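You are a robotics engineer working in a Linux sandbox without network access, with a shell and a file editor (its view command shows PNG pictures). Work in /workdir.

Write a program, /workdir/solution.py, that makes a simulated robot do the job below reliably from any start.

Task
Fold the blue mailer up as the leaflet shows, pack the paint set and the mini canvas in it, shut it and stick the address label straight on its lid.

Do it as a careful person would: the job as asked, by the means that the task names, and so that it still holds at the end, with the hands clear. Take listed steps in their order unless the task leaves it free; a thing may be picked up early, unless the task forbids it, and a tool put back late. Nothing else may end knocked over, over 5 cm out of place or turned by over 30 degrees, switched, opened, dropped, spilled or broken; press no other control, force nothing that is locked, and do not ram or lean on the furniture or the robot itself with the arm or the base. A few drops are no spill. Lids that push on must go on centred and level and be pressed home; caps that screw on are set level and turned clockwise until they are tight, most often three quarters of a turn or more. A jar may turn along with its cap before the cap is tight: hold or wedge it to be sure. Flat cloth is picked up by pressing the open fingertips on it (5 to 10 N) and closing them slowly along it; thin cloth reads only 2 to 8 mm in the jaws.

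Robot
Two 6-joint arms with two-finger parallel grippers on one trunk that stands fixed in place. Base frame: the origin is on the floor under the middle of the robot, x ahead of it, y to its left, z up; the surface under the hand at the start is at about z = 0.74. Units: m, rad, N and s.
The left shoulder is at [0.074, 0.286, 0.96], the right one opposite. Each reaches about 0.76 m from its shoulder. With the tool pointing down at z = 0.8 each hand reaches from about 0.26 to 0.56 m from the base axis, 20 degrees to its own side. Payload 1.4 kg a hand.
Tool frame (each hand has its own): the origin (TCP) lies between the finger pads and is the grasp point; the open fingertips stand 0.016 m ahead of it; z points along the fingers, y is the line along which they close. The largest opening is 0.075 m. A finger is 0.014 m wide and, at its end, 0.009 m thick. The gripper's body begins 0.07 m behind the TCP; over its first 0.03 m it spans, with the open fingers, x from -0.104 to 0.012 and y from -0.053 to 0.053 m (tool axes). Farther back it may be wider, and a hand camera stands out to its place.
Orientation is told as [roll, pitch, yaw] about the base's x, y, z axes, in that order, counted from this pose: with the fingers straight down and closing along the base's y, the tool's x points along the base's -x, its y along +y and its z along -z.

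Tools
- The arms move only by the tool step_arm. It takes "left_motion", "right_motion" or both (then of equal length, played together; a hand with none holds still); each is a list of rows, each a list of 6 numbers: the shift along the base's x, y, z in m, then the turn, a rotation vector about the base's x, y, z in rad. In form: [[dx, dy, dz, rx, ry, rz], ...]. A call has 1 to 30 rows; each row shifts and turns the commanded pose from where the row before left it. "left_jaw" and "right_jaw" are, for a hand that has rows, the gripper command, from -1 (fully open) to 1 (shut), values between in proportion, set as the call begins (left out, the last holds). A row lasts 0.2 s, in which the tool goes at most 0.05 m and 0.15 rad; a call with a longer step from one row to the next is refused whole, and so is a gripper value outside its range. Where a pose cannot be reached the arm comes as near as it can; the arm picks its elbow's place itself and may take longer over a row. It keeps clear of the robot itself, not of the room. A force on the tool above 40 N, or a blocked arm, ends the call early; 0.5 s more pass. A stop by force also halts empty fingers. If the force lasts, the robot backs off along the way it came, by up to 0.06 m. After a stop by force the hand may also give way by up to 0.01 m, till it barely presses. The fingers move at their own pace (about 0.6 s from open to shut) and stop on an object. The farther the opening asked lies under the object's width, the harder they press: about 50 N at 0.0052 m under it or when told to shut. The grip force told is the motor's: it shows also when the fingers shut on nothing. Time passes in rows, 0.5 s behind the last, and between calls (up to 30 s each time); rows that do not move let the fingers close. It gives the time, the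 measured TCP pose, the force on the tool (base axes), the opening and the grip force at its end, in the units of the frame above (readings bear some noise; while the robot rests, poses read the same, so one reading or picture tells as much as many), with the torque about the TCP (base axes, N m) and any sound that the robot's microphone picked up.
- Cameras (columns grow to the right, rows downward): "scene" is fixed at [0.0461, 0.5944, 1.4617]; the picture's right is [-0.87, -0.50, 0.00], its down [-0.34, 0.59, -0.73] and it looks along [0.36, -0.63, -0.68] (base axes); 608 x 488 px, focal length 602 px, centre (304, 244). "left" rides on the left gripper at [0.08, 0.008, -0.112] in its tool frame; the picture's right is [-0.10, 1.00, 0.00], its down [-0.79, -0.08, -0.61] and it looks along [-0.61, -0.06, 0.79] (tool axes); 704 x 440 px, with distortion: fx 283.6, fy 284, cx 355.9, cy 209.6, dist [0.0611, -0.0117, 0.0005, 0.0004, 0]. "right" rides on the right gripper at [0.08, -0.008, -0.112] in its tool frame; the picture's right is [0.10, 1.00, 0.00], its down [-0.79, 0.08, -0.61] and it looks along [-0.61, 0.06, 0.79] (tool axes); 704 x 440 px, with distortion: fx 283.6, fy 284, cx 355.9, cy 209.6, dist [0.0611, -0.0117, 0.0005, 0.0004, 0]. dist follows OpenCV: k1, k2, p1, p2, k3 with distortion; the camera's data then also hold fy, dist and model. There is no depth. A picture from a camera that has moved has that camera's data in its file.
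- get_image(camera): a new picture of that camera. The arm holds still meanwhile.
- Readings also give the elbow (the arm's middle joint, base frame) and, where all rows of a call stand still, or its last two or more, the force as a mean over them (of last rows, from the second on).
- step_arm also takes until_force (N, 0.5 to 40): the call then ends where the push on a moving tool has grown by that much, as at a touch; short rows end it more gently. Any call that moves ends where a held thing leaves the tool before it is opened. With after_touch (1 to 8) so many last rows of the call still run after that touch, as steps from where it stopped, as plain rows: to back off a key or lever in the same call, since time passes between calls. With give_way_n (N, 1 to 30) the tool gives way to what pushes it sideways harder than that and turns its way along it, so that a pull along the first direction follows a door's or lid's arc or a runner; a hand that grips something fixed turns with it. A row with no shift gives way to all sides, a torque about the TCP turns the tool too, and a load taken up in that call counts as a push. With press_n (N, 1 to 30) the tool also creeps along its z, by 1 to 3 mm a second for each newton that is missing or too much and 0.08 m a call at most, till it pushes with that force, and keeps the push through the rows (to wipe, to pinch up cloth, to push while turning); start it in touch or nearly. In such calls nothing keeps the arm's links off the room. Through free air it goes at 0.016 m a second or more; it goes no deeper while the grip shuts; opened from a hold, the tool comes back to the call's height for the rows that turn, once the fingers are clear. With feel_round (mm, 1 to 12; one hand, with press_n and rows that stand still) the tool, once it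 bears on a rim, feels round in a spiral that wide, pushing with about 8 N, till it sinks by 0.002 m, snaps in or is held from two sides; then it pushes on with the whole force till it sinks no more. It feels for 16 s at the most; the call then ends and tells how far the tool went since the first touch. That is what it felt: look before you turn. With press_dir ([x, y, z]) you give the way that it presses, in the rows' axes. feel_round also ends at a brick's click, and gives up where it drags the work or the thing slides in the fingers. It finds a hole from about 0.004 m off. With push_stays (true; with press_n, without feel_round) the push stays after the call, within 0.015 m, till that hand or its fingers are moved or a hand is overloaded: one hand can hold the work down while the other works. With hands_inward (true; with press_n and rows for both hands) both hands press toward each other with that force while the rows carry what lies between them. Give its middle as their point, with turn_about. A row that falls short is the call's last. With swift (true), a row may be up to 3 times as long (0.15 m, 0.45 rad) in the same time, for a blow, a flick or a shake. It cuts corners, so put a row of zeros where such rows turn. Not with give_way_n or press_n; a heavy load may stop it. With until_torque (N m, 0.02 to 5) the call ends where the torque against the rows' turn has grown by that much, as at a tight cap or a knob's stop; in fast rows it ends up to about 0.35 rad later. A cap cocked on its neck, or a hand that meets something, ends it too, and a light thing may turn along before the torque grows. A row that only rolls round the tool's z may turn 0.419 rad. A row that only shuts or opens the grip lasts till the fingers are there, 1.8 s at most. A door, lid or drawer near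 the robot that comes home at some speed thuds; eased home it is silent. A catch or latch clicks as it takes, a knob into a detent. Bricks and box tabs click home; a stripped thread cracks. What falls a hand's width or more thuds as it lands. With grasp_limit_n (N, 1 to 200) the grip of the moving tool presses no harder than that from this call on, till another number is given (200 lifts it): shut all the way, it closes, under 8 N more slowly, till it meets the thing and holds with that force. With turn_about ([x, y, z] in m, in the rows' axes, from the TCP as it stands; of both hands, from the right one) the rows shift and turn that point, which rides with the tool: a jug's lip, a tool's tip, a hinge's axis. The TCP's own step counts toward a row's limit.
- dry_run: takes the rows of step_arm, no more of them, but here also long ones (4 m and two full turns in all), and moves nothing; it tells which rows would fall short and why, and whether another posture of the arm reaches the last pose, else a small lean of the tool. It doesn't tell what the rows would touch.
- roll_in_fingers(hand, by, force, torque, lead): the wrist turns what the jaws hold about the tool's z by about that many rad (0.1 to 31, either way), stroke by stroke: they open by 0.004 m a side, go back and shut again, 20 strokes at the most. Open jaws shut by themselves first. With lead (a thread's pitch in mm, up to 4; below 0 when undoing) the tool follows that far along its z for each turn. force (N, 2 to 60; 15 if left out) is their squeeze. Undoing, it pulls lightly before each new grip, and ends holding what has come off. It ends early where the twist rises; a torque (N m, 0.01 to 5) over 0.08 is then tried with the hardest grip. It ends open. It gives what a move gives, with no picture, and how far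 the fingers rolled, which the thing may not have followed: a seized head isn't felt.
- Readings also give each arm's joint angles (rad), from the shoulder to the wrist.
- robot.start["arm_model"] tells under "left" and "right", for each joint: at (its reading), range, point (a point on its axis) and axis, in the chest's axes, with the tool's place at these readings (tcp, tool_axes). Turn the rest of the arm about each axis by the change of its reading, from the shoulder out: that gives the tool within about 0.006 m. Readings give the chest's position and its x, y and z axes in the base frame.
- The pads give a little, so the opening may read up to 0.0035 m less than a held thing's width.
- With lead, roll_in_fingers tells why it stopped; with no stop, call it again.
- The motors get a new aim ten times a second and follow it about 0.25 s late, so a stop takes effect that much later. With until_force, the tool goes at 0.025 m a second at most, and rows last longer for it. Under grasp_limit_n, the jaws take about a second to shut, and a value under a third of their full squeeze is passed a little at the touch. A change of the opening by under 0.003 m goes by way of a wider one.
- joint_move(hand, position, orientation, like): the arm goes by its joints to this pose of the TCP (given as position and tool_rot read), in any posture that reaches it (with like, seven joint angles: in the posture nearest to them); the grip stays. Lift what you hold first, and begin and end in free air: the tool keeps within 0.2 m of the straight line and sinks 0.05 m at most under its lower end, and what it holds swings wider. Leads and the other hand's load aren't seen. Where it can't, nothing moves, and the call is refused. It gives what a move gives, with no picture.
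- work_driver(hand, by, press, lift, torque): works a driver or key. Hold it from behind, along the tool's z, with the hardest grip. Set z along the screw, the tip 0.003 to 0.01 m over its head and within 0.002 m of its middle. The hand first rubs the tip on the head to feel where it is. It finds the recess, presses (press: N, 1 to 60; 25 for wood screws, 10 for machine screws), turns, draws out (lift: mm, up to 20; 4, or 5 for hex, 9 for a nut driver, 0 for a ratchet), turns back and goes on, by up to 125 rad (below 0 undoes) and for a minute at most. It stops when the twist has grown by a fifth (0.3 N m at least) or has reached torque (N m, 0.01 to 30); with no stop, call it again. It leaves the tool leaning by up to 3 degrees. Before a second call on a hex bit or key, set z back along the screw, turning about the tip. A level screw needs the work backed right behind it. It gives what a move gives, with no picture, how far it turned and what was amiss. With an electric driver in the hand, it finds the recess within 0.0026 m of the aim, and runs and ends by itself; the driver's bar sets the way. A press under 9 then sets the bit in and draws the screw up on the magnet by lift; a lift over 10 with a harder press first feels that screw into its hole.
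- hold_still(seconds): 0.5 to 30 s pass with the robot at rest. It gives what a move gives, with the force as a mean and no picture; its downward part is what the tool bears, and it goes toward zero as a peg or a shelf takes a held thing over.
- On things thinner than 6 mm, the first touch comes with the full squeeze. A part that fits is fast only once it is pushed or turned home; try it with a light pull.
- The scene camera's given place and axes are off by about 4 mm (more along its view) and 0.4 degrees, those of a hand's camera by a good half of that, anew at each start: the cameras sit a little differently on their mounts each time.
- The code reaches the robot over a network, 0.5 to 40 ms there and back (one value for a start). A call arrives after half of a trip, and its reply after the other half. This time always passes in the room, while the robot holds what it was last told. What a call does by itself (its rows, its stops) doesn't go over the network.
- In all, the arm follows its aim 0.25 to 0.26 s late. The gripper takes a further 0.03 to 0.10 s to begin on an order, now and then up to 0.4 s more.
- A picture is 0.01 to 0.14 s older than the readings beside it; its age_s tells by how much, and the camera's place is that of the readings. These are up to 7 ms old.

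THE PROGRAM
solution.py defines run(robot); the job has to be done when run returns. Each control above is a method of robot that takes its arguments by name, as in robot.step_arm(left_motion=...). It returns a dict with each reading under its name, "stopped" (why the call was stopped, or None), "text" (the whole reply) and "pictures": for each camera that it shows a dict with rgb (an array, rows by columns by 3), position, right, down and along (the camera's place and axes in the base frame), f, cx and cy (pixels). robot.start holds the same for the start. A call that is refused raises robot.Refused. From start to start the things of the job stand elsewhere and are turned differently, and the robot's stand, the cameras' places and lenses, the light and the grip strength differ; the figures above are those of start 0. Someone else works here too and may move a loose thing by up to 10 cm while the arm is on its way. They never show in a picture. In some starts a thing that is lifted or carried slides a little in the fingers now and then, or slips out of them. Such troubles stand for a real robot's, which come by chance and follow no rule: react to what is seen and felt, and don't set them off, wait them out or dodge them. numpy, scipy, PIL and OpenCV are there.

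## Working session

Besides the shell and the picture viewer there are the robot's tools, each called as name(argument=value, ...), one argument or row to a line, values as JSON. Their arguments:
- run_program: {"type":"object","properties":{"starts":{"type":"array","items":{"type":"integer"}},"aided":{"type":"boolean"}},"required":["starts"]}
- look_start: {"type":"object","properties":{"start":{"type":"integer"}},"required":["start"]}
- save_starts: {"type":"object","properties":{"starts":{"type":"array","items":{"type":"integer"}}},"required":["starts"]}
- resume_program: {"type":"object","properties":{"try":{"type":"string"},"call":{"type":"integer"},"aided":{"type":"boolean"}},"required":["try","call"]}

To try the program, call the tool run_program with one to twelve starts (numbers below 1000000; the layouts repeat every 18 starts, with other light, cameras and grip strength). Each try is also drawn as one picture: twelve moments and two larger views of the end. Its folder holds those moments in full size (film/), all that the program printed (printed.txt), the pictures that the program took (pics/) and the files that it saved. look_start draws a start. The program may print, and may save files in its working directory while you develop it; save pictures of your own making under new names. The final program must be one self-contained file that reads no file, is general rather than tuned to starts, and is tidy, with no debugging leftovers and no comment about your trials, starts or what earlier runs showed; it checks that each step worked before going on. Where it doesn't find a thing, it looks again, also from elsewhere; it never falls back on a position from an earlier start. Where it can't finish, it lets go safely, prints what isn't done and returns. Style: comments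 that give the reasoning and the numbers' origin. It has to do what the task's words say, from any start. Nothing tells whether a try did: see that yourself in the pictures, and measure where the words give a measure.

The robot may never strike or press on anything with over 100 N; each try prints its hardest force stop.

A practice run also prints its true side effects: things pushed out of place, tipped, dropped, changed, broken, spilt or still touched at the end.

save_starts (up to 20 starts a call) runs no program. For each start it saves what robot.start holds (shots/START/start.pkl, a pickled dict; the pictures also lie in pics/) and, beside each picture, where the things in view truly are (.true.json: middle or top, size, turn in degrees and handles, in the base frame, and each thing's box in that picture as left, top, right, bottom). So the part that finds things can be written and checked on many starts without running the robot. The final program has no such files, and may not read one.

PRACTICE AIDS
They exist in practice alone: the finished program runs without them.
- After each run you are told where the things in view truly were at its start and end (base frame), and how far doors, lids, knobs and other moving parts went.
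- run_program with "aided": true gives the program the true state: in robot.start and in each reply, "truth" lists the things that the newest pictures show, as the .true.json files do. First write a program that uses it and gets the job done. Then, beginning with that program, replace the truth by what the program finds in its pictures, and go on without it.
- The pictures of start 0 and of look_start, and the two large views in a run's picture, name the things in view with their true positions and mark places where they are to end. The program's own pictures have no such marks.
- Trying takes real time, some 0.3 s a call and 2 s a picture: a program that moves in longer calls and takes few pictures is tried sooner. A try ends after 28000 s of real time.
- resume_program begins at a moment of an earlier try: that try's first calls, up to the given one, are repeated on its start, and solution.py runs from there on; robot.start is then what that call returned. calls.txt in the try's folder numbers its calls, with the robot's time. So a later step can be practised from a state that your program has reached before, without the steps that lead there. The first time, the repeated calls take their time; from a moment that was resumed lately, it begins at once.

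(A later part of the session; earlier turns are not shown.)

```bash
cd /workdir; cat src/bench.py; cat src/mailer.py
```

```text
class Bench:
    """The robot with what it knows of the table and the mailer."""

    def __init__(self, rig):
        self.rig, self.arms = rig, list(rig.arms.values())
        self.room, self.mailer = Room.unseen(), Mailer(np.eye(4))
        self.things = *self.goods, self.label = loose_things()

    def survey(self):
        blank, views = calibrate(self)
        self.mailer, self.rig.scene = Mailer(blank), views[0].T
        for thing in self.things:
            if thing.find(views) < 0.35:
                raise Trouble(f"the {thing.name} isn't to be seen")
        self.room = Room.mapped(views, blank, [thing.box() for thing in self.things])
        self.note_things()

    def note_things(self, without=None):
        self.room.set_things([thing.box() for thing in self.things if thing is not without and not thing.packed])

    def other(self, arm):
        return self.rig.right if arm is self.rig.left else self.rig.left

    def clear(self, arm, poses, shape):
        """The clearance of each pose from the room, the robot and the mailer."""
        balls = arm.kin.shape(np.array(poses), shape)
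        other = self.other(arm)
        beside = other.kin.shape(other.aim, hand_shape(other.opening))
        return np.min([self.room.gap(balls), self.mailer.gap(balls), [gap_between(b, beside) for b in balls]], 0)

    def travel(self, arm, target, width=None):
        """To a pose through free air: by the joints, lifted and drawn back as far as it takes."""
        kin, shape = arm.kin, np.vstack([hand_shape(max(arm.opening, width or 0)), arm.load])
        command, end = arm.solve(target)
        if kin.margin(end) < 0:
            raise Trouble(f"the {arm.hand} hand can't reach {np.round(target[:3, 3], 3)}")
        start = kin.posture(arm.command)
        start = arm.q if np.isnan(start).any() else start
        share = np.linspace(0, 1, 21)
        joints = start + share[:, None] * (end - start)
        direct = [kin.forward(q)[0] for q in joints]
        corrections = np.array([between(arm.aim @ inv(direct[0]), target @ inv(command), s) for s in share])
        bulge = np.minimum(1, 5 * np.minimum(share, 1 - share))
        best = (-np.inf, None)
        for up, back, out in DETOURS:
            bent = kin.posture(np.array([shifted(T, b * np.array([-back, arm.side * out, up]))
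                                         for b, T in zip(bulge, direct)]))
            if np.isnan(bent).any():
                continue
            bent = np.clip(bent, np.minimum(joints, kin.range[:, 0] + 0.06), np.maximum(joints, kin.range[:, 1] - 0.06))
            path = np.array([kin.forward(q)[0] for q in bent])
            gaps = self.clear(arm, corrections @ path, shape)
            spare = (gaps - np.minimum(0.02, np.interp(share, [0, 0.2, 0.8, 1], [gaps[0], 0.02, 0.02, gaps[-1]]))).min()
            if spare > best[0] + 0.002 and bent[1:-1, 2].min() > 0.5:
                best = (spare, path)
            if best[0] > -0.002:
                break
        if best[0] < -0.018:
            raise Trouble(f"the {arm.hand} hand finds no free way")
        rows = [arm.correction(kin.posture(T)) @ T for T in thinned(best[1], 0.25)[:-1]]
        self.rig.play({arm: rows + [target]}, None if width is None else {arm: width})
        self.rig.settle(arm)

    def park(self, *arms):
        for arm in arms or self.arms:
            if np.linalg.norm(arm.aim - parked(arm)) > 0.01:
                self.travel(arm, parked(arm))

    def slide(self, arm, way, stations):
        """Takes hold of the mailer and slides it through some stations."""
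        rig, start, width = self.rig, stations[0], way.how[1]
        above, grasp = way.poses
        self.park(self.other(arm))
        self.travel(arm, start @ above, width)
        rig.move({arm: start @ grasp}, speed=0.1)
        if way.presses:
            rig.move({arm: arm.loaded(start @ grasp, -8 * EZ)}, speed=0.05)
            rig.play({arm: [arm.loaded(T, -8 * EZ) for T in thinned([S @ grasp for S in stations], 0.08)]})
            self.mailer = self.mailer.moved(arm.now() @ inv(grasp))
        else:
            rig.grip({arm: 0}, grasp_limit_n=30)
            if 0.001 < arm.opening < 0.013:
                rig.play({arm: thinned([shifted(S @ grasp, 0.006 * EZ) for S in stations] + [stations[-1] @ grasp], 0.12)})
                self.mailer = self.mailer.moved(stations[-1])
            rig.grip({arm: width})
        rig.move({arm: self.mailer.T @ above}, speed=0.15)

    def arrange(self, steps):
        """Slides the mailer, if need be, to where one of some steps can be done; gives that step and its plan."""
        for attempt in range(8):
            choices = [Choice(step, self) for step in steps]
            here, step = max(((c.best(0), c.step) for c in choices), key=lambda o: o[0][0])
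            if here[0] > (GOOD if attempt == 0 else 0.009):
                return step, here[1:]
            routes = Routes(self)
            reached = np.flatnonzero(np.isfinite(routes.cost))
            # A sample of the stations will do; it is densest near by.
            odds = np.random.default_rng(attempt).random(len(reached)) * (routes.cost[reached] + 20)
            reached = reached[np.argsort(np.where(reached == routes.first, 0, odds))[:2500]]
            for choice in choices:
                choice.weigh(routes.stations[reached])
            # A station counts by the steps that it serves well, less the trouble of getting there.
            worth = lambda value: np.where(value > TIGHT, np.minimum(value / (1.5 * GOOD), 1) ** 2, 0)
            total = lambda worths: worths.max(0) + 0.25 * worths.sum(0)
            hope = total(np.array([worth(c.value) for c in choices])) - routes.cost[reached] / 300
            best = (-np.inf, None, None)
            for k in np.argsort(-hope)[:400]:
                if hope[k] < best[0] + 0.03:
                    break
                values = np.array([c.best(k)[0] for c in choices])
                score = total(worth(values)) - routes.cost[reached[k]] / 300
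                if values.max() > TIGHT and score > best[0]:
                    best = (score, reached[k], values)
            if best[1] is None:
                if self.make_room(0.25):
                    continue
                raise Trouble("there is no room to " + steps[0].name)
            if best[1] == routes.first:
                return step, here[1:]
            debug('station', routes.stations[best[1]][:2, 3], round(math.degrees(yaw_of(routes.stations[best[1]]))), best[2] * 1000, routes.cost[best[1]])
            (arm, way), stations, _ = routes.first_stroke(best[1])
            try:
                self.slide(arm, way, stations)
            except Trouble as trouble:
                debug('!!', trouble)
                self.withdraw(arm)
            self.look(arm)
        raise Trouble("the mailer can't be brought into place to " + steps[0].name)

    def do(self, steps):
        """Does some steps in the order that their places suggest, each until the mailer shows that it has worked."""
        tries = dict.fromkeys(steps, 0)
        while steps := [step for step in steps if not step.done(self.mailer, tries[step])]:
            step = max(steps, key=tries.get)
            if tries[step] >= 5:
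                raise Trouble("it didn't work to " + step.name)
            step, (arm, way, holder, *holds) = self.arrange(steps)
            debug('--', step.name, arm.hand, way.how, *[hold.how for hold in holds])
            tries[step] += 1
            step.failures += ((arm, way.how, self.mailer.T),)
            try:
                if not holds:
                    self.park(holder)
                step.run(self, arm, way, holder, *holds)
            except Trouble as trouble:
                debug('!!', trouble)
                self.withdraw(arm, holder)
                self.look(arm)

    def grasps_on(self, thing):
        """For each arm and tilt of the hand with which a thing can be picked up: the clearance and the grasp."""
        self.note_things(without=thing)
        found = {}
        # The jaws square a thing up that lies a little askew between them.
        for arm, tilt, flip, skew in itertools.product(self.arms, (0, -12, 12, -24, 24, -36, 36), (1, -1), (0, -0.25, 0.25)):
            G = thing.T @ pose(axes=rot(skew * EZ)) @ thing.grasp(flip, tilt)
            way = Way([shifted(G, 0.075 * EZ), G], hand_shape(2 * thing.half[1] + 0.02), None)
            gap = min(way.clearance(arm, np.eye(4)[None], self.room, True)[0],
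                      self.mailer.gap(placed(way.poses, upper(way.shape, 0.006))).min() + 0.004)
            gap = min(gap, 0.01) if skew else gap
            if gap > found.get((arm, tilt), (TIGHT,))[0]:
                found[arm, tilt] = (gap, G)
        self.note_things()
        return found

    def confirm(self, thing, arm):
        """Looks at a thing from close by before it is touched; gives the small change of its pose."""
        before = thing.T
        self.find_again(thing, arm)
        change = inv(before) @ thing.T
        change = change @ pose(axes=rot(np.pi * (change[0, 0] < 0) * EZ))
        if np.linalg.norm(change[:3, 3]) > 0.015 or abs(yaw_of(change)) > 0.15:
            raise Trouble(f"the {thing.name} has been moved")
        return before @ change @ inv(before)

    def carry(self, thing, arm, flip, tilt, goal, lift):
        """Picks a thing up and sets it down at goal, coming down from lift above it."""
        rig, width = self.rig, 2 * thing.half[1]
        _, G = self.grasps_on(thing).get((arm, tilt), (0, None))
        if G is None:
            raise Trouble(f"the {thing.name} can't be got at")
        self.travel(arm, shifted(G, 0.075 * EZ), min(0.075, width + 0.024))
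        G = self.confirm(thing, arm) @ G
        rig.move({arm: [shifted(G, 0.04 * EZ), G]}, speed=0.1)
        rig.play({arm: [arm.aim] * 5}, {arm: 0}, grasp_limit_n=30)
        held = lambda: abs(arm.opening - width + 0.001) < 0.004
        try:
            if held():
                rig.move({arm: shifted(G, 0.075 * EZ)}, speed=0.12)
            if held():
                arm.load = placed(inv(G) @ thing.T, np.pad(np.vstack([thing.outline, thing.outline / 2]), ((0, 0), (0, 2))))
                self.note_things(without=thing)
                G = goal @ thing.grasp(flip, tilt)
                self.travel(arm, shifted(G, lift * EZ))
            if held():
                rig.move({arm: [shifted(G, 0.015 * EZ)]}, speed=0.1)
                rig.move({arm: G}, speed=0.04)
            if not held():
                raise Trouble(f"the {thing.name} isn't in the hand")
            rig.grip({arm: width + 0.008})
            rig.move({arm: shifted(G, lift * EZ)}, speed=0.12)
            thing.T = goal
        finally:
            arm.load = arm.load[:0]
            self.find_again(thing, arm)

    def move_aside(self, thing):
        """Carries a thing that is in the way to the edge of where the hands reach."""
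        thing.moved_aside = True
        for _ in range(3):
            grasps = self.grasps_on(thing)
            self.note_things(without=thing)
            places = np.array([on_table(x, y, yaw) for x, y, yaw in itertools.product(
                np.arange(0.22, 0.56, 0.02), np.arange(-0.6, 0.6, 0.02), np.radians(np.arange(0, 180, 30)))])
            rim = np.pad(np.vstack([thing.outline * 1.3, thing.outline * [0, 1.8]]), ((0, 0), (0, 2)))
            spots = placed(places, rim)
            free = np.minimum(self.room.gap(spots, "card"), self.mailer.gap(spots) - 0.03)
            places = places[self.room.bears(spots) & (free > 0.02)]
            # The mailer is worked on midway between the shoulders.
            far = np.minimum(np.abs(places[:, 1, 3] + 0.05), 0.42) - 0.1 * np.linalg.norm(places[:, :2, 3] - thing.T[:2, 3], axis=1)
            best = (-np.inf,)
            for ((arm, tilt), (gap, _)), flip in itertools.product(grasps.items(), (1, -1)):
                G = thing.grasp(flip, tilt)
                gaps = Way([shifted(G, 0.075 * EZ), G], OPEN_HAND, None).clearance(arm, places, self.room, True)
                worth = np.where(gaps > GOOD, far + 5 * min(gap, GOOD) + np.minimum(gaps, 0.03) - 5e-4 * abs(tilt), -np.inf)
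                if len(worth) and worth.max() > best[0]:
                    best = (worth.max(), arm, flip, tilt, places[worth.argmax()])
            self.note_things()
            if len(best) == 1:
                return
            debug('aside', thing.name, thing.T[:2, 3], best[1].hand, best[2:4], best[4][:2, 3])
            try:
                self.park(self.other(best[1]))
                return self.carry(thing, *best[1:], 0.075)
            except Trouble as trouble:
                debug('!!', trouble)
                self.withdraw(best[1])

    def make_room(self, within):
        """Moves the thing aside that is nearest to the mailer, if any is within some distance."""
        gaps = {thing: self.mailer.gap(placed(thing.T, np.pad(along_outline(thing.outline, 0.01), ((0, 0), (0, 1)))))
                for thing in self.goods if not thing.moved_aside and not thing.packed}
        near = [thing for thing in sorted(gaps, key=gaps.get) if gaps[thing] < within]
        for thing in near[:1]:
            self.move_aside(thing)
        return bool(near)

    def withdraw(self, *arms):
        """Lets go and draws the hands back out the way their fingers point, as far as they can."""
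        for arm in arms:
            arm.retreat = None
        for arm in arms:
            with contextlib.suppress(Trouble):
                if arm.aim[2, 3] < TABLE + 0.2:
                    self.rig.move({arm: arm.now()}, speed=0.1)
        for arm in sorted(arms, key=lambda arm: arm.opening > 0.001):
            if arm.aim[2, 3] < TABLE + 0.2:
                with contextlib.suppress(Trouble):
                    if 0.001 < arm.opening < 0.03:
                        self.rig.grip({arm: 0.03})
                        self.rig.move({arm: arm.now()}, speed=0.1)
                options = [shifted(arm.aim, length * unit(up * EZ - arm.aim[:3, 2]))
                           for length in (0.11, 0.08, 0.05, 0.02) for up in (0, 0.4, 1, 10)]
                with contextlib.suppress(Trouble, StopIteration):
                    self.rig.move({arm: next(T for T in options if arm.room(T) > 0.002)}, speed=0.1)

    def press(self, arm, hold, force, first=True):
        """Holds the mailer down with shut fingertips; if this comes first, the other hand makes way."""
        above, T = self.mailer.T @ hold.poses
        other = self.other(arm)
        beside = other.kin.shape(other.aim, OPEN_HAND)
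        if first and min(gap_between(arm.kin.shape(P, SHUT_HAND), beside) for P in (above, T)) < 0.04:
            self.park(other)
        self.travel(arm, above, 0)
        self.rig.move({arm: shifted(T, -0.012 * T[:3, 2])}, speed=0.15)
        self.rig.move({arm: [shifted(T, -0.003 * EZ), arm.loaded(T, -force * EZ)]}, speed=0.06, again=1)
        arm.retreat = [T, above]

    def let_go(self, arm):
        way, arm.retreat = arm.retreat, None
        self.rig.move({arm: way}, speed=0.15)


# Ways round: how far up, back to the robot and out to the arm's own side; the shortest first.
DETOURS = sorted(itertools.product((0, 0.03, 0.06, 0.1, 0.15), (0, 0.04, 0.08, -0.04), (0, 0.06, 0.12)),
                 key=np.linalg.norm)


def thinned(poses, speed):
    """Rows at a steady speed along closely spaced poses."""
    length = np.cumsum([0] + [rows_between(A, B, speed) + 1e-6 for A, B in zip(poses, poses[1:])])
    places = np.interp(np.linspace(0, length[-1], math.ceil(length[-1]) + 1)[1:], length, np.arange(len(poses)))
    return [between(poses[min(int(s), len(poses) - 2)], poses[min(int(s), len(poses) - 2) + 1],
                    s - min(int(s), len(poses) - 2)) for s in places]


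def make_panels():
    """name: (parent, a point on the crease, the way from the crease into the panel, outline), on the flat blank (m).

    The sizes were measured on pictures of the blank. A name's second part is the side: 1 right, -1 left.
    """
    tuck = [(73.6, 203), (73.7, 235), (71, 243), (66.3, 249.3), (59.6, 253.5), (52, 255.3)]
    front = [(85, -49), (85, -108.2), (10, -108.2), (7, -101)]
    table = {"floor": (None, (0, 0), (0, 1), box_corners(-88.4, 88.4, -49, 49)),
             "front": ("floor", (0, -49), (0, -1), [(-u, v) for u, v in front] + [(0, -98)] + front[::-1]),
             "back": ("floor", (0, 49), (0, 1), box_corners(-85, 85, 49, 108.2)),
             "lid": ("back", (0, 108.2), (0, 1), box_corners(-78.5, 78.5, 108.2, 203)),
             "tuck": ("lid", (0, 203), (0, 1), tuck + [(-u, v) for u, v in tuck[::-1]])}
    ear = [(85, 52), (128, 52), (131, 55), (131, 89.8), (105.6, 104.4), (85, 105.6)]
    wing = [(77, 109.5), (90, 113.2), (103, 121.2), (116, 134.3), (128, 150), (128, 177.4), (77, 196)]
    for s in (1, -1):
        sides = {"front ear": ("front", 85, [(u, -v) for u, v in ear[::-1]]),
                 "back ear": ("back", 85, ear),
                 "wing": ("lid", 77, wing),
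                 "outer": ("floor", 88.4, box_corners(88.4, 147.3, -50.3, 50.3)),
                 "top": (("outer", s), 147.3, box_corners(147.3, 154.1, -46, 46)),
                 "inner": (("top", s), 154.1, [(154.1, -46), (212, -43), (212, 43), (154.1, 46)])}
        for name, (parent, crease, outline) in sides.items():
            table[name, s] = (parent, (s * crease, 0), (s, 0), [(s * u, v) for u, v in outline[::s]])
    return {name: (parent, np.array([*at, 500 * CARD]) / 1000, np.array([*way, 0.0]), np.array(outline) / 1000)
            for name, (parent, at, way, outline) in table.items()}


def hull_sides(outline):
    corners = outline[ConvexHull(outline).vertices]
    along = np.roll(corners, -1, 0) - corners
    normals = np.c_[along[:, 1], -along[:, 0]] / np.linalg.norm(along, axis=1)[:, None]
    return normals, dot(normals, corners)


def along_outline(outline, step):
    points = [np.linspace(a, b, int(np.linalg.norm(b - a) / step) + 1, endpoint=False)
              for a, b in zip(outline, np.roll(outline, -1, 0))]
    return np.pad(np.vstack(points), ((0, 0), (0, 1)), constant_values=CARD / 2)


HEIGHT = 62   # mm, of the side walls
PANELS = make_panels()
SIDES = {name: hull_sides(panel[3]) for name, panel in PANELS.items()}
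EDGES = {name: along_outline(panel[3], 0.025) for name, panel in PANELS.items()}


class Mailer:
    """Where the floor lies and how far each crease is folded (degrees; 0 flat, 90 as in the shut box)."""

    def __init__(self, T, angles=None):
        self.T = T
        self.angles = {name: 0.0 for name in PANELS} | (angles or {})
        self.frames = {"floor": T}

    def folded(self, angles):
        return Mailer(self.T, self.angles | angles)

    def moved(self, T):
        return Mailer(on_table(*T[:2, 3], yaw_of(T)), self.angles)

    def own(self):
        """The same in its own frame."""
        return Mailer(np.eye(4), self.angles)

    def frame(self, name):
        """The pose that takes a panel's points from the flat blank to where they are now."""
        if name not in self.frames:
            parent, at, way, _ = PANELS[name]
            self.frames[name] = self.frame(parent) @ turn_about(at, cross(way, EZ), math.radians(self.angles[name]))
        return self.frames[name]

    def slope(self, name):
        """A panel's angle with those of the parallel creases before it."""
        parent, _, way, _ = PANELS[name]
        return self.angles[name] + (self.slope(parent) if parent != "floor" and way @ PANELS[parent][2] > 0 else 0)

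    def locked(self, side):
        return self.slope(("inner", side)) > 263

    def at(self, name, u, v, w=1.5):
        """A point given in mm on the flat blank; w is 0 on the outer face and 3 on the inner."""
        return apply(self.frame(name), np.array([u, v, w]) / 1000)

    def way(self, name, u, v, w):
        return self.frame(name)[:3, :3] @ unit([u, v, w])

    def crease(self, name, along=0):
        """A frame on a panel's crease, fixed to its parent: x outward, y along the crease, z to the inner face."""
        parent, at, way, outline = PANELS[name]
        side = cross(EZ, way)
        return self.frame(parent) @ pose(at + along / 1000 * np.abs(side), np.c_[way, side, EZ])

    def gap(self, balls, skip=()):
        """The distance between some balls and the panels; a little short off their corners."""
        gaps = []
        for name in PANELS:
            if name not in skip:
                p = apply(inv(self.frame(name)), balls[..., :3])
                normals, offsets = SIDES[name]
                beside = np.maximum((p[..., :2] @ normals.T - offsets).max(-1), 0)
                gaps.append((np.hypot(beside, p[..., 2] - CARD / 2) - CARD / 2 - balls[..., 3]).min(-1))
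        return np.min(gaps, 0)

    def rims(self):
        """Points along the edges of all panels, as balls."""
        points = np.vstack([apply(self.frame(name), EDGES[name]) for name in PANELS])
        return np.c_[points, np.zeros(len(points))]

    def touching(self, name, u, v, axes, face=-1, level=False):
        """The tool pose with the shut fingers at (u, v) and just on a panel's outer (-1) or inner (1) face."""
        F = self.frame(name)
        T = with_tip(self.at(name, u, v, 1.5 + 1.5 * face), axes)
        p = apply(inv(F) @ T, FINGER_EDGES)
        outline = PANELS[name][3]
        over = ((p[:, :2] >= outline.min(0)) & (p[:, :2] <= outline.max(0))).all(1)
        depth = (CARD / 2 - face * (p[over, 2] - CARD / 2)).max()
        away = F[:3, 2] * [1, 1, not level]
        return shifted(T, face * depth * away / (away @ away))

    def grasping(self, name, u, v, flip, tilt=0):
        """The tool pose with the jaws across a panel, coming over its free edge, tilted in the panel's plane."""
        F = self.frame(name)[:3, :3]
        return tool(self.at(name, u, v), -F @ rot(math.radians(tilt) * EZ) @ PANELS[name][2], flip * F[:, 2])

    def leaning(self, toward, lean, facing):
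        """Tool axes: the fingers' flat side faces one way, then the wrist leans toward another (degrees from u)."""
        axis = rot(math.radians(toward) * EZ) @ EY
        return self.T[:3, :3] @ rot(math.radians(lean) * axis) @ rot(math.radians(facing - 180) * EZ) @ DOWN


def crease_moment(length, angle, most=0):
    """What a crease pushes back with (N m) at this angle, when it has been folded that far or to most before."""
    # Measured: the card keeps 0.565 of every degree beyond 13, and springs with 3 N m a radian and metre.
    return 3.0 * length * math.radians(angle - 0.565 * max(0, max(angle, most) - 13))
```

```bash
cd /workdir; cat src/plan.py; cat src/arm.py
```

```text
class Room:
    """The table and how far each point above it is from the things that stand there."""
    CELL = 0.007
    CORNER = np.array([0.0, -0.77, TABLE])
    SHAPE, LEVELS = (130, 220), 80

    def __init__(self, heights, table):
        self.heights, self.table = heights, table
        layers = [self.cells() + level * self.CELL * EZ for level in range(self.LEVELS)]

        def field(distance):
            return np.dstack([np.float32(distance(points)) for points in layers])

        plate = field(trunk_distance)
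        # What else each kind of thing must keep off: a hand that works alone has the other arm parked beside it.
        # The shelf's size includes the margin that the robot keeps with its hands, which the card doesn't need.
        self.robot = {"card": plate + 0.012, "hand": plate} | {
            hand: np.minimum(plate, field(lambda p: box_distance(p, pose([0.19, -side * 0.41, 1.17]), [0.18, 0.085, 0.21])))
            for hand, side in zip(HANDS, (1, -1))}
        self.set_things([])

    @classmethod
    def unseen(cls):
        """The room before it is mapped: the table's loose things are up to 0.08 m high, leaflets stand at its back."""
        x = cls.cells()[..., 0]
        return cls(np.clip(3 * (x - 0.48), 0.08, 0.35), x > 0)

    @classmethod
    def mapped(cls, views, blank, boxes):
        """From pictures of the table with the flat blank and some known loose things on it."""
        cells = cls.cells()
        wood, free = [camera.shows("wood") for camera in views], [1 - camera.hidden for camera in views]

        def shows_table(z):
            """Whether about half of the pictures show the table behind each cell at this height."""
            seen, in_view = (sum(table_map(camera, np.float32(image), cls.CELL, cls.CORNER[:2], cls.SHAPE, TABLE + z)
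                                 for camera, image in zip(views, images)) for images in (wood, free))
            return seen > np.maximum(0.9, 0.42 * in_view)

        bare = ndimage.binary_opening(shows_table(0), np.ones((3, 3)))
        # The table is square to the robot; its front and its left end are where most of the wood stops.
        rows, columns = np.flatnonzero(bare.sum(1) > 25), np.flatnonzero(bare.sum(0) > 15)
        table = np.zeros(cls.SHAPE, bool)
        table[rows[0] + 1:, :columns[-1]] = True
        flat = apply(inv(blank), cells)
        known = bare | ~table | np.array([[cv2.pointPolygonTest(OUTLINE.astype(np.float32), p[:2], True) > -0.012
                                           for p in row] for row in flat])
        for T, half in boxes:
            known |= (np.abs(apply(inv(T), cells))[..., :2] < half[:2] + 0.012 + half[2]).all(-1)
        known = ~ndimage.binary_opening(~known, np.ones((3, 3)), border_value=1)
        # Where no table shows past a thing, it is a leaflet, which leans back by 1 in 3.
        behind = cells[..., 0] - np.maximum.accumulate(np.where(known, cells[..., 0], 0), 0)
        heights = np.where(known, 0, np.minimum(0.01 + 3 * behind, 0.4))
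        for z in np.arange(0.22, 0.01, -0.02):
            heights[~known & shows_table(z)] = z
        # Shadows make low patches: small ones, and some beside the loose things.
        patches, count = ndimage.label(heights > 0)
        shadow = (ndimage.maximum(heights, patches, range(count + 1)) < 0.045) & (np.bincount(patches.ravel()) < 60)
        heights[shadow[patches]] = 0
        for T, half in boxes:
            heights[(heights < 0.045) & (np.abs(apply(inv(T), cells))[..., :2] < half[:2] + 0.045).all(-1)] = 0
        return cls(heights, table)

    @classmethod
    def cells(cls):
        return np.dstack([*(np.indices(cls.SHAPE) * cls.CELL + cls.CORNER[:2, None, None]), np.full(cls.SHAPE, TABLE)])

    def set_things(self, boxes):
        """Adds loose things, each a pose and its half sizes, to what stands fixed."""
        heights = self.heights.copy()
        for T, half in boxes:
            under = (np.abs(apply(inv(T), self.cells()))[..., :2] < half[:2]).all(-1)
            heights[under] = np.maximum(heights[under], T[2, 3] + half[2] - TABLE)
        free = (np.arange(self.LEVELS) + 0.5) * self.CELL > heights[..., None]
        field = np.float32((ndimage.distance_transform_edt(free) - 0.5) * self.CELL)
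        self.fields = {kind: np.minimum(field, near).ravel() for kind, near in self.robot.items()}

    def index(self, points, axis):
        cell = ((points[..., axis] - self.CORNER[axis]) / self.CELL + 0.5).astype(np.int32)
        return np.clip(cell, 0, (*self.SHAPE, self.LEVELS)[axis] - 1)

    def gap(self, balls, kind="hand"):
        flat = (self.index(balls, 0) * self.SHAPE[1] + self.index(balls, 1)) * self.LEVELS + self.index(balls, 2)
        return (self.fields[kind][flat] - balls[..., 3]).min(-1)

    def bears(self, points):
        return self.table[self.index(points, 0), self.index(points, 1)].all(-1)


# A clearance of GOOD covers what the arms' calibration and their sag leave open; under TIGHT nothing is tried.
GOOD, TIGHT = 0.014, 0.005


class Way:
    """One hand's part in a step: key poses in the mailer's frame, the first of them in free air."""

    def __init__(self, poses, shape, how, cost=0.0, presses=False, only=None, shared=(slice(None),)):
        self.poses, self.shape, self.how, self.cost = np.array(poses), shape, how, cost
        self.presses = presses   # on the card, so that the table must be under its last pose
        self.only = only         # the arm that it is for, if not for both
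        self.shared = shared     # for each duty of the other hand, the poses at which it is there too

    def clearance(self, arm, stations, room, alone):
        T = stations[:, None] @ self.poses
        gap = np.where((room.bears(T[:, -1:, :3, 3]) | (not self.presses)) & (self.only in (None, arm)), 1.0, -1.0)
        for k in range(len(self.poses)):
            ok = gap > TIGHT
            gap[ok] = np.minimum(gap[ok], arm.reach(T[ok, k]))
        for k in range(len(self.poses)):
            ok = gap > TIGHT
            balls = arm.kin.shape(T[ok, k], self.shape[OUTERMOST])
            gap[ok] = np.minimum(gap[ok], room.gap(balls, arm.hand if alone else "hand"))
        return gap


class Step:
    """Something to be done to the mailer. It offers ways for the working hand and for one that holds."""
    name = ""
    support = [(0, 0)]   # places on the blank (mm) that need the table under them
    failures = ()        # the arm, the way and the station of each try that didn't work

    def ways(self, m):
        raise NotImplementedError

    def duties(self, m):
        """For each thing that the other hand has to do in turn, the holds that would serve."""
        return []

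    def states(self, m):
        return [m]

    def sequel(self, m):
        """Steps of which one has to be possible afterwards at the same station, and the mailer as they find it."""
        return [], m


class Choice:
    """The best way of doing a step, for each of many places of the mailer (stations)."""

    def __init__(self, step, bench, m=None):
        self.step, self.m, self.room, self.arms = step, m or bench.mailer.own(), bench.room, bench.arms
        self.ways, self.duties, self.hand_gaps = step.ways(self.m), step.duties(self.m), {}
        steps, after = step.sequel(self.m)
        self.sequel = [Choice(later, bench, after) for later in steps]
        self.here = bench.mailer.T
        self.weigh(self.here[None])

    def weigh(self, stations):
        step, m, room, self.stations = self.step, self.m, self.room, stations
        self.space = np.where(room.bears(placed(stations, np.pad(step.support, ((0, 0), (0, 2))) / 1000)), 1.0, -1.0)
        # The card may come nearer to things than a hand may, and where it lies already it has room.
        lying = np.where(np.abs(stations - self.here).max((1, 2)) < 1e-6, 1, rims_gap(m.rims(), stations, room))
        swept = [state.rims()[np.abs(state.rims() - m.rims()).max(1) > 0.001] for state in step.states(m)]
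        for gap in [lying] + [rims_gap(rims, stations, room) for rims in swept if len(rims)]:
            self.space = np.minimum(self.space, gap + 0.008)
        self.work = self.values(self.ways, self.space > TIGHT, not self.duties)
        for arm, how, T in step.failures:
            # What has failed at about this station is left as a last resort, and that arm is trusted less there.
            near = np.linalg.norm((stations - T)[:, :2] @ [[0.1, 0], [0, 0], [0, 0], [0, 1]], axis=(1, 2)) < 0.04
            share = np.where(near, np.array([[0.15 if way.how == how else 0.7] for way in self.ways] or 1), 1)
            values = self.work[self.arms.index(arm)]
            values[:] = np.minimum(values, TIGHT + share * (values - TIGHT))
        by_arm, self.holding = self.work.max(1), []
        for holds in self.duties:
            self.holding.append(self.values(holds, by_arm.max(0) > TIGHT, False))
            by_arm = np.minimum(by_arm, self.holding[-1].max(1)[::-1])
        self.value = by_arm.max(0)
        for later in self.sequel:
            later.weigh(stations)
        if self.sequel:
            self.value = np.minimum(self.value, np.max([later.value for later in self.sequel], 0))

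    def values(self, ways, wanted, alone):
        """Clearance less cost, by arm, way and station."""
        out = np.full((2, max(1, len(ways)), len(wanted)), -1, np.float32)
        for (a, arm), (w, way) in itertools.product(enumerate(self.arms), enumerate(ways)):
            gap = np.minimum(way.clearance(arm, self.stations[wanted], self.room, alone), self.space[wanted])
            out[a, w, wanted] = np.minimum(gap, 2 * GOOD) - way.cost
        return out

    def best(self, k):
        """At one station: the value, the working arm and its way, the other arm and its hold for each duty."""
        best = (-1.0,)
        for flat in np.argsort(-self.work[..., k], None)[:24]:
            a, w = np.unravel_index(flat, self.work.shape[:2])
            value, holds = self.work[a, w, k], []
            for duty in range(len(self.duties)):
                if value > max(best[0], TIGHT):
                    value, hold = self.beside(a, w, duty, k, max(best[0], TIGHT), value)
                    holds.append(hold)
            if value > max(best[0], TIGHT):
                best = (value, self.arms[a], self.ways[w], self.arms[1 - a], *holds)
        if self.sequel and best[0] > TIGHT:
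            best = (min(best[0], max(later.best(k)[0] for later in self.sequel)), *best[1:])
        return best

    def beside(self, a, w, duty, k, least, enough):
        """The best hold for a duty beside a way of the working arm, and its value."""
        way, holds, S = self.ways[w], self.duties[duty], self.stations[k]
        poses = way.poses[way.shared[duty]]
        if (w, duty) not in self.hand_gaps:
            self.hand_gaps[w, duty] = hands_apart(placed(poses, way.shape), placed(np.array([h.poses[-1] for h in holds]), SHUT_HAND))
        hopes = np.minimum(self.holding[duty][1 - a, :, k], self.hand_gaps[w, duty])
        order = np.argsort(-hopes)[:30]
        order = order[hopes[order] > least]
        if not len(order):
            return -1.0, None
        # The forearms, unlike the hands, lie differently at each station.
        swept = self.arms[a].kin.shape(S @ poses, way.shape)
        balls = self.arms[1 - a].kin.shape(S @ np.array([holds[h].poses[-1] for h in order]), SHUT_HAND)
        hand = len(SHUT_HAND)
        values = np.min([hopes[order], hands_apart(swept[:, hand:], balls), hands_apart(swept[:, OUTERMOST], balls[:, hand:])], 0)
        return min(values.max(), enough), holds[order[values.argmax()]]


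def hands_apart(swept, others):
    """The room between one arm's balls in some poses and the other's in each of some, less what the robot keeps."""
    swept = swept.reshape(-1, 4)
    small, large = swept[swept[:, 3] < 0.01], swept[swept[:, 3] >= 0.01]
    gaps = cdist(others.reshape(-1, 4)[:, :3], large[:, :3]) - large[:, 3] - 0.003
    gaps = gaps.min(1).reshape(others.shape[:2])
    if len(small):
        distance, nearest = cKDTree(small[:, :3]).query(others[..., :3], distance_upper_bound=0.1)
        gaps = np.minimum(gaps, distance - np.r_[small[:, 3], 0][nearest] - 0.007)
    return (gaps - others[..., 3]).min(1)


def rims_gap(rims, stations, room):
    """How far points of the mailer are from the things on the table, and from the robot, at each station."""
    return np.concatenate([room.gap(placed(part, rims), "card") for part in np.array_split(stations, len(stations) // 2000 + 1)])


def handles(m):
    """Holds by which the mailer can be slid about: on standing flaps and walls, or with both fingertips on the card."""
    spots = [("front", u, -84) for u in (-35, 35)] + [("tuck", 0, 232)]
    spots += [(("inner", s), s * 188, 0) for s in (1, -1)] + [(("wing", s), s * 104, 160) for s in (1, -1)]
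    spots = [(name, u, v) for name, u, v in spots if 55 < m.slope(name) < 110 and m.at(name, u, v)[2] < 0.075]
    spots += [(("outer", s), s * 125, -10) for s in (1, -1) if m.locked(s)]
    ways = []
    for (name, u, v), flip, tilt in itertools.product(spots, (1, -1), (0, -20, 20) if len(spots) < 4 else (0,)):
        # The jaws come down nearer to upright than the flap stands, and turn it that far.
        turn = np.clip(88 - m.slope(name), -8, 18)
        G, own = m.folded({name: m.angles[name] + turn}).grasping(name, u, v, flip, tilt), [name]
        if name[0] == "outer":
            G, own = shifted(G, 0.0034 * m.way(name, 0, 0, 1)), [key for key in PANELS if key[1] == name[1]]
        poses, width = [shifted(G, -0.055 * G[:3, 2]), G], 0.028 + 0.001 * abs(turn)
        if m.gap(placed(np.array(poses), hand_shape(width)), own).min() > 0.005:
            # A pull on the front wall could bend it open again while nothing holds it.
            ways.append(Way(poses, hand_shape(width), (name, width), abs(tilt) * 1e-4 + 0.002 * (name == "front")))
    return ways


class Routes:
    """The stations that the mailer can be slid to, with what it takes to get there."""
    STEP = (0.015, 0.015, math.radians(7.5))
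    REGRASP = 25   # as costly as so many steps

    def __init__(self, bench):
        m, room = bench.mailer.own(), bench.room
        here = np.r_[bench.mailer.T[:2, 3], yaw_of(bench.mailer.T)]
        spans = [np.arange(min(0, round((low - at) / step)), max(0, round((high - at) / step)) + 1)
                 for at, step, low, high in zip(here, self.STEP, (0.2, -0.34), (0.54, 0.22))] + [np.arange(48)]
        index = np.stack(np.meshgrid(*spans, indexing="ij"), -1)
        places = here + index.reshape(-1, 3) * self.STEP
        stations = np.array([on_table(0, 0, yaw) for yaw in places[:48, 2]])[index[..., 2].ravel()]
        stations[:, :2, 3] = places[:, :2]
        first = np.flatnonzero(~index.reshape(-1, 3).any(1))[0]
        gap = rims_gap(m.rims(), stations, room)
        middle = placed(stations, np.array([[0, 0.02, 0, 0], [0, 0.06, 0, 0]]))
        free = (gap >= min(0.004, gap[first])) & room.bears(middle)
        free[first] = True
        number = np.where(free, np.cumsum(free) - 1, -1).reshape(index.shape[:3])
        self.stations, self.gap, self.first, n = stations[free], gap[free], number.ravel()[first], free.sum()
        self.grasps = [(arm, way) for arm in bench.rig.arms.values() for way in handles(m)]
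        # One layer of the graph for the mailer let go, and one for each grasp.
        padded = np.pad(number, ((1, 1), (1, 1), (0, 0)), constant_values=-1)
        steps = [(np.roll(padded, d, (0, 1, 2))[1:-1, 1:-1][number >= 0], np.linalg.norm(d))
                 for d in itertools.product((-1, 0, 1), repeat=3) if d > (0, 0, 0)]
        near = np.clip(1 - self.gap / 0.015, 0, 2) * 6
        edges = [(np.zeros(0, np.int32),) * 3]
        for layer, (arm, way) in enumerate(self.grasps, 1):
            reach = way.clearance(arm, self.stations, room, True)
            ok = reach > 0.01
            a = np.flatnonzero(ok)
            edges.append((np.int32(a), np.int32(a + layer * n), self.REGRASP * (0.5 + 100 * way.cost) + 0 * a))
            for b, length in steps:
                a = np.flatnonzero(ok & (b >= 0) & ok[b])
                edges.append((np.int32(a + layer * n), np.int32(b[a] + layer * n), length * (1 + near[a] + near[b[a]])))
        a, b, cost = map(np.concatenate, zip(*edges))
        graph = sparse.csr_matrix((cost, (a, b)), shape=(n * (len(self.grasps) + 1),) * 2)
        cost, self.before = dijkstra(graph, False, self.first, True)
        self.cost = cost[:n]

    def first_stroke(self, goal):
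        """The grasp and the stations of the first part of the way to a station, and whether that is all of it."""
        nodes, n = [goal], len(self.stations)
        while nodes[-1] != self.first:
            nodes.append(self.before[nodes[-1]])
        stroke = list(itertools.takewhile(lambda node: node >= n, nodes[-2::-1]))
        return self.grasps[stroke[0] // n - 1], self.stations[np.array(stroke) % n], len(stroke) == len(nodes) - 2


class Trouble(Exception):
    """A step that didn't work."""


class Arm:
    """One arm: its readings, its command, and the calibration that turns readings into true poses."""
    # Calibration: joint offsets, sag per N m of weight, shift and tilt of the shoulder, camera mount.
    SPREAD = np.r_[np.radians([2, 2, 2, 3, 2, 2]), np.radians([0.001, 0.06, 0.1, 0.25, 0.25, 0.5]),
                   0.015, 0.008, 0.008, np.radians([0.3, 0.7]), [0.002] * 3, np.radians([0.25] * 3)]
    USUAL = np.r_[np.zeros(6), np.radians([0, 0.02, 0.03, 0.45, 0.4, 0.5]), np.zeros(11)]
    STIFFNESS = np.array([150, 250, 120, 20, 10, 12.0])   # N m a radian, from pressing on the table

    def __init__(self, start, hand):
        self.hand = hand
        self.side = 1 if hand == "left" else -1
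        self.kin = Kinematics(start, hand)
        self.fix = self.USUAL.copy()
        self.command = read_pose(start, hand)
        self.read(start)
        self.mount = inv(self.reading) @ Camera(start["pictures"][hand]).T
        self.aim = self.now()
        self.load = np.zeros((0, 4))   # balls round what the hand carries, in tool axes
        self.retreat = None            # while it holds the mailer down: the way back
        self.usual_weight = self.weight(self.kin.posture(pose([0.38, 0.1 * self.side, 0.78], DOWN)))[1]

    def read(self, reply):
        self.reading = read_pose(reply, self.hand)
        self.q = np.array(reply[self.hand + "_joint angles"])[Kinematics.JOINTS]
        self.opening = reply[self.hand + "_opening"]
        self.squeeze = reply[self.hand + "_gripper_force"]
        self.force = np.array(reply.get(self.hand + "_mean force", reply[self.hand + "_ft_force"]))

    def weight(self, q):
        """The tool's pose by the readings and the torque of the arm's own weight at each joint."""
        T, p, a = self.kin.forward(q)
        # Rough masses: their scale is absorbed by the fitted sag.
        masses = np.array([0, 1.4, 1.0, 0.45, 0.4, 0.7])
        centres = np.array([p[0], (p[1] + p[2]) / 2, (p[2] + p[3]) / 2, p[4], p[5], apply(T, [-0.04, 0, -0.09])])
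        beyond = np.cumsum(masses[::-1])[::-1]
        moment = np.cumsum((masses[:, None] * centres)[::-1], 0)[::-1] - beyond[:, None] * p
        return T, 9.81 * (moment[:, 0] * a[:, 1] - moment[:, 1] * a[:, 0])

    def correction(self, q, fix=None, weight=None):
        """The true tool pose is this times the pose that is read at q."""
        fix = self.fix if fix is None else fix
        T, torque = self.weight(q) if weight is None else weight
        bent = self.kin.forward(q + fix[:6] + fix[6:12] * torque)[0]
        shoulder = self.kin.points[0]
        tilt = rot([fix[15], fix[16], 0])
        return pose(shoulder - tilt @ shoulder + fix[12:15], tilt) @ bent @ inv(T)

    def lens(self, fix=None):
        fix = self.fix if fix is None else fix
        return self.mount @ pose(fix[17:20], rot(fix[20:23]))

    def now(self):
        return self.correction(self.q) @ self.reading

    def solve(self, target):
        """The command and the joint angles that give a true pose."""
        q = self.kin.posture(target)
        q = self.q if np.isnan(q).any() else q
        for _ in range(3):
            command = inv(self.correction(q)) @ target
            found = self.kin.posture(command)
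            q = q if np.isnan(found).any() else found
        return command, found

    def loaded(self, T, force, at=None, torque=0):
        """Where to aim so that the hand stands at T while it pushes at a point (its tips) and twists so hard."""
        q = self.solve(T)[1]
        if np.isnan(q).any():
            return T
        free, J = self.kin.jacobian(q)
        wrench = np.r_[force, cross((tip_of(T) if at is None else at) - T[:3, 3], force) + torque]
        bent = self.kin.forward(q + J.T @ wrench / self.STIFFNESS)[0]
        return pose(T[:3, 3] + bent[:3, 3] - free[:3, 3], bent[:3, :3] @ free[:3, :3].T @ T[:3, :3])

    def reach(self, T):
        """How far true poses are from the joints' ends, at 0.1 m for a radian; the sag is taken as in a usual pose."""
        offset = self.fix[:6] + self.fix[6:12] * self.usual_weight
        return 0.1 * self.kin.margin(self.kin.posture(pose(-self.fix[12:15]) @ T) - offset)

    def room(self, T, hand=SHUT_HAND):
        return np.minimum(self.reach(T), trunk_gap(self.kin.shape(T, hand)))


class Rig:
    """Both arms, moved along lists of true poses."""

    def __init__(self, robot):
        self.robot = robot
        self.arms = {h: Arm(robot.start, h) for h in HANDS}
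        self.left, self.right = self.arms["left"], self.arms["right"]
        self.reply, self.clicks = robot.start, 0
        self.scene = Camera(robot.start["pictures"]["scene"]).T

    def take(self, reply):
        self.reply = reply
        self.clicks += "click" in reply["text"]
        for arm in self.arms.values():
            arm.read(reply)
        return reply

    def play(self, paths, jaws=None, again=0, **options):
        """Each path is a list of true poses, one a row.

        The jolt of jaws that close under load can pass for an overload; the rows are taken up again so many times.
        """
        count = max(len(p) for p in paths.values())
        paths = {arm: list(path) + [path[-1]] * (count - len(path)) for arm, path in paths.items()}
        commands = {arm: [] for arm in paths}
        for arm, path in paths.items():
            for target in path:
                command, found = arm.solve(target)
                if arm.kin.margin(found) < -0.04:
                    raise Trouble(f"the {arm.hand} hand can't reach {np.round(target[:3, 3], 3)}")
                commands[arm].append(command)
        first = 0
        while first < count:
            last = min(first + 24, count)
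            ahead = {arm: commands[arm][first:last] for arm in paths}
            # After a stop the first step may be a long one.
            lead = math.ceil(max(rows_between(arm.command, ahead[arm][0], 1) for arm in paths) / 1.05)
            arguments = {arm.hand + "_jaw": jaw(w) for arm, w in (jaws or {}).items()}
            for arm in paths:
                poses = [between(arm.command, ahead[arm][0], k / lead) for k in range(lead)] or [arm.command]
                poses += ahead[arm]
                arguments[arm.hand + "_motion"] = [
                    np.r_[B[:3, 3] - A[:3, 3], rotvec(B[:3, :3] @ A[:3, :3].T)].tolist() for A, B in zip(poses, poses[1:])]
            try:
                reply = self.take(self.robot.step_arm(**arguments, **options))
            except self.robot.Refused as refusal:
                raise Trouble(str(refusal)) from None
            for arm in paths:
                arm.command, arm.aim = commands[arm][last - 1], paths[arm][last - 1]
            stop = reply["stopped"]
            if stop:
                pushes = self.after_stop(paths)
                if "left the tool" not in stop:
                    debug('  stop', again, stop[:75])
                    again -= 1
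                    if again < 0 or max(np.linalg.norm(arm.force) for arm in paths) > 15:
                        raise Trouble(stop)
                if pushes:
                    self.play(pushes)
                last = first + max(0, int(re.search(r"row (\d+)", stop)[1]) - max(lead, 1))
            elif "out of reach" in reply["text"]:
                for arm in paths:
                    self.anchor(arm)
                raise Trouble(next(line for line in reply["text"].splitlines() if "out of reach" in line))
            first = last

    def move(self, goals, speed=0.2, jaws=None, **options):
        """Straight through each hand's list of poses; both hands keep in step."""
        goals = {a: g if isinstance(g, list) else [g] for a, g in goals.items()}
        paths = {arm: [] for arm in goals}
        last = {arm: arm.aim for arm in goals}
        for k in range(max(len(g) for g in goals.values())):
            ends = {arm: g[min(k, len(g) - 1)] for arm, g in goals.items()}
            count = max(1, math.ceil(max(rows_between(last[arm], ends[arm], speed) for arm in goals)))
            for arm in goals:
                paths[arm] += [between(last[arm], ends[arm], (i + 1) / count) for i in range(count)]
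            last = ends
        self.play(paths, jaws, **options)

    def grip(self, widths, **options):
        self.play({arm: [arm.aim] * 3 for arm in widths}, widths, **options)

    def wait(self, seconds):
        parts = math.ceil(seconds / 30)
        for _ in range(parts):
            if self.take(self.robot.hold_still(seconds=seconds / parts))["stopped"] and (pushes := self.after_stop(())):
                self.play(pushes)

    def after_stop(self, moving):
        """A stop drops the commands of both hands. Gives the rows with which a holding hand takes its push up again."""
        pushes = {arm: [arm.aim] * 2 for arm in self.arms.values() if arm.retreat and arm not in moving}
        for arm in self.arms.values():
            self.anchor(arm)
        return pushes

    def anchor(self, arm):
        """Makes the command known again by sending the arm to where it is."""
        arm.command, arm.aim = arm.reading, arm.now()
        angles = Rotation.from_matrix(arm.command[:3, :3] @ DOWN).as_euler("xyz")
        with contextlib.suppress(self.robot.Refused):
            self.take(self.robot.joint_move(hand=arm.hand, position=arm.command[:3, 3].tolist(),
                                            orientation=angles.tolist(), like=np.insert(arm.q, 2, 0).tolist()))

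    def settle(self, arm):
        """In free air the hand follows its command; if it hasn't, the robot has cut the command short unannounced."""
        if np.linalg.norm(arm.reading[:3, 3] - arm.command[:3, 3]) > 0.008:
            debug('settle', (arm.reading - arm.command)[:3, 3] * 1000)
            aim = arm.aim
            self.anchor(arm)
            self.move({arm: aim}, speed=0.1)

    def insist(self, arm, T):
        """Under load the soft joints leave the fingertips short of T, so the aim is moved on by what is missing."""
        for _ in range(2):
            missing = tip_of(T) - tip_of(arm.now())
            if np.linalg.norm(missing) > 0.002:
                self.move({arm: shifted(arm.aim, np.clip(missing, -0.008, 0.008))}, speed=0.05)

    def look(self, name):
        """A picture with the calibrated pose of its camera."""
        camera = Camera(self.robot.get_image(camera=name)["pictures"][name])
        if name in self.arms:
            arm = self.arms[name]
            camera.arm, camera.q, camera.reading = arm, arm.q, arm.reading
            camera.T = arm.now() @ arm.lens()
        else:
            camera.T = self.scene
        for arm in self.arms.values():
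            parts = [placed(arm.now(), part) for part in hand_parts(arm.opening)]
            for part in parts[:3] if arm is camera.arm else parts + [arm.kin.shape(arm.now(), SHUT_HAND)[-6:]]:
                camera.hide(part)
        return camera


def jaw(width):
    return float(np.clip(1 - 2 * width / 0.075, -1, 1))


def rows_between(A, B, speed):
    """Rows from A to B; a row lasts 0.2 s and may hold 0.05 m and 0.15 rad."""
    shift = np.linalg.norm(B[:3, 3] - A[:3, 3])
    turn = np.linalg.norm(rotvec(B[:3, :3] @ A[:3, :3].T))
    return max(shift / min(0.2 * speed, 0.045), turn / min(0.135, 2 * speed))
```

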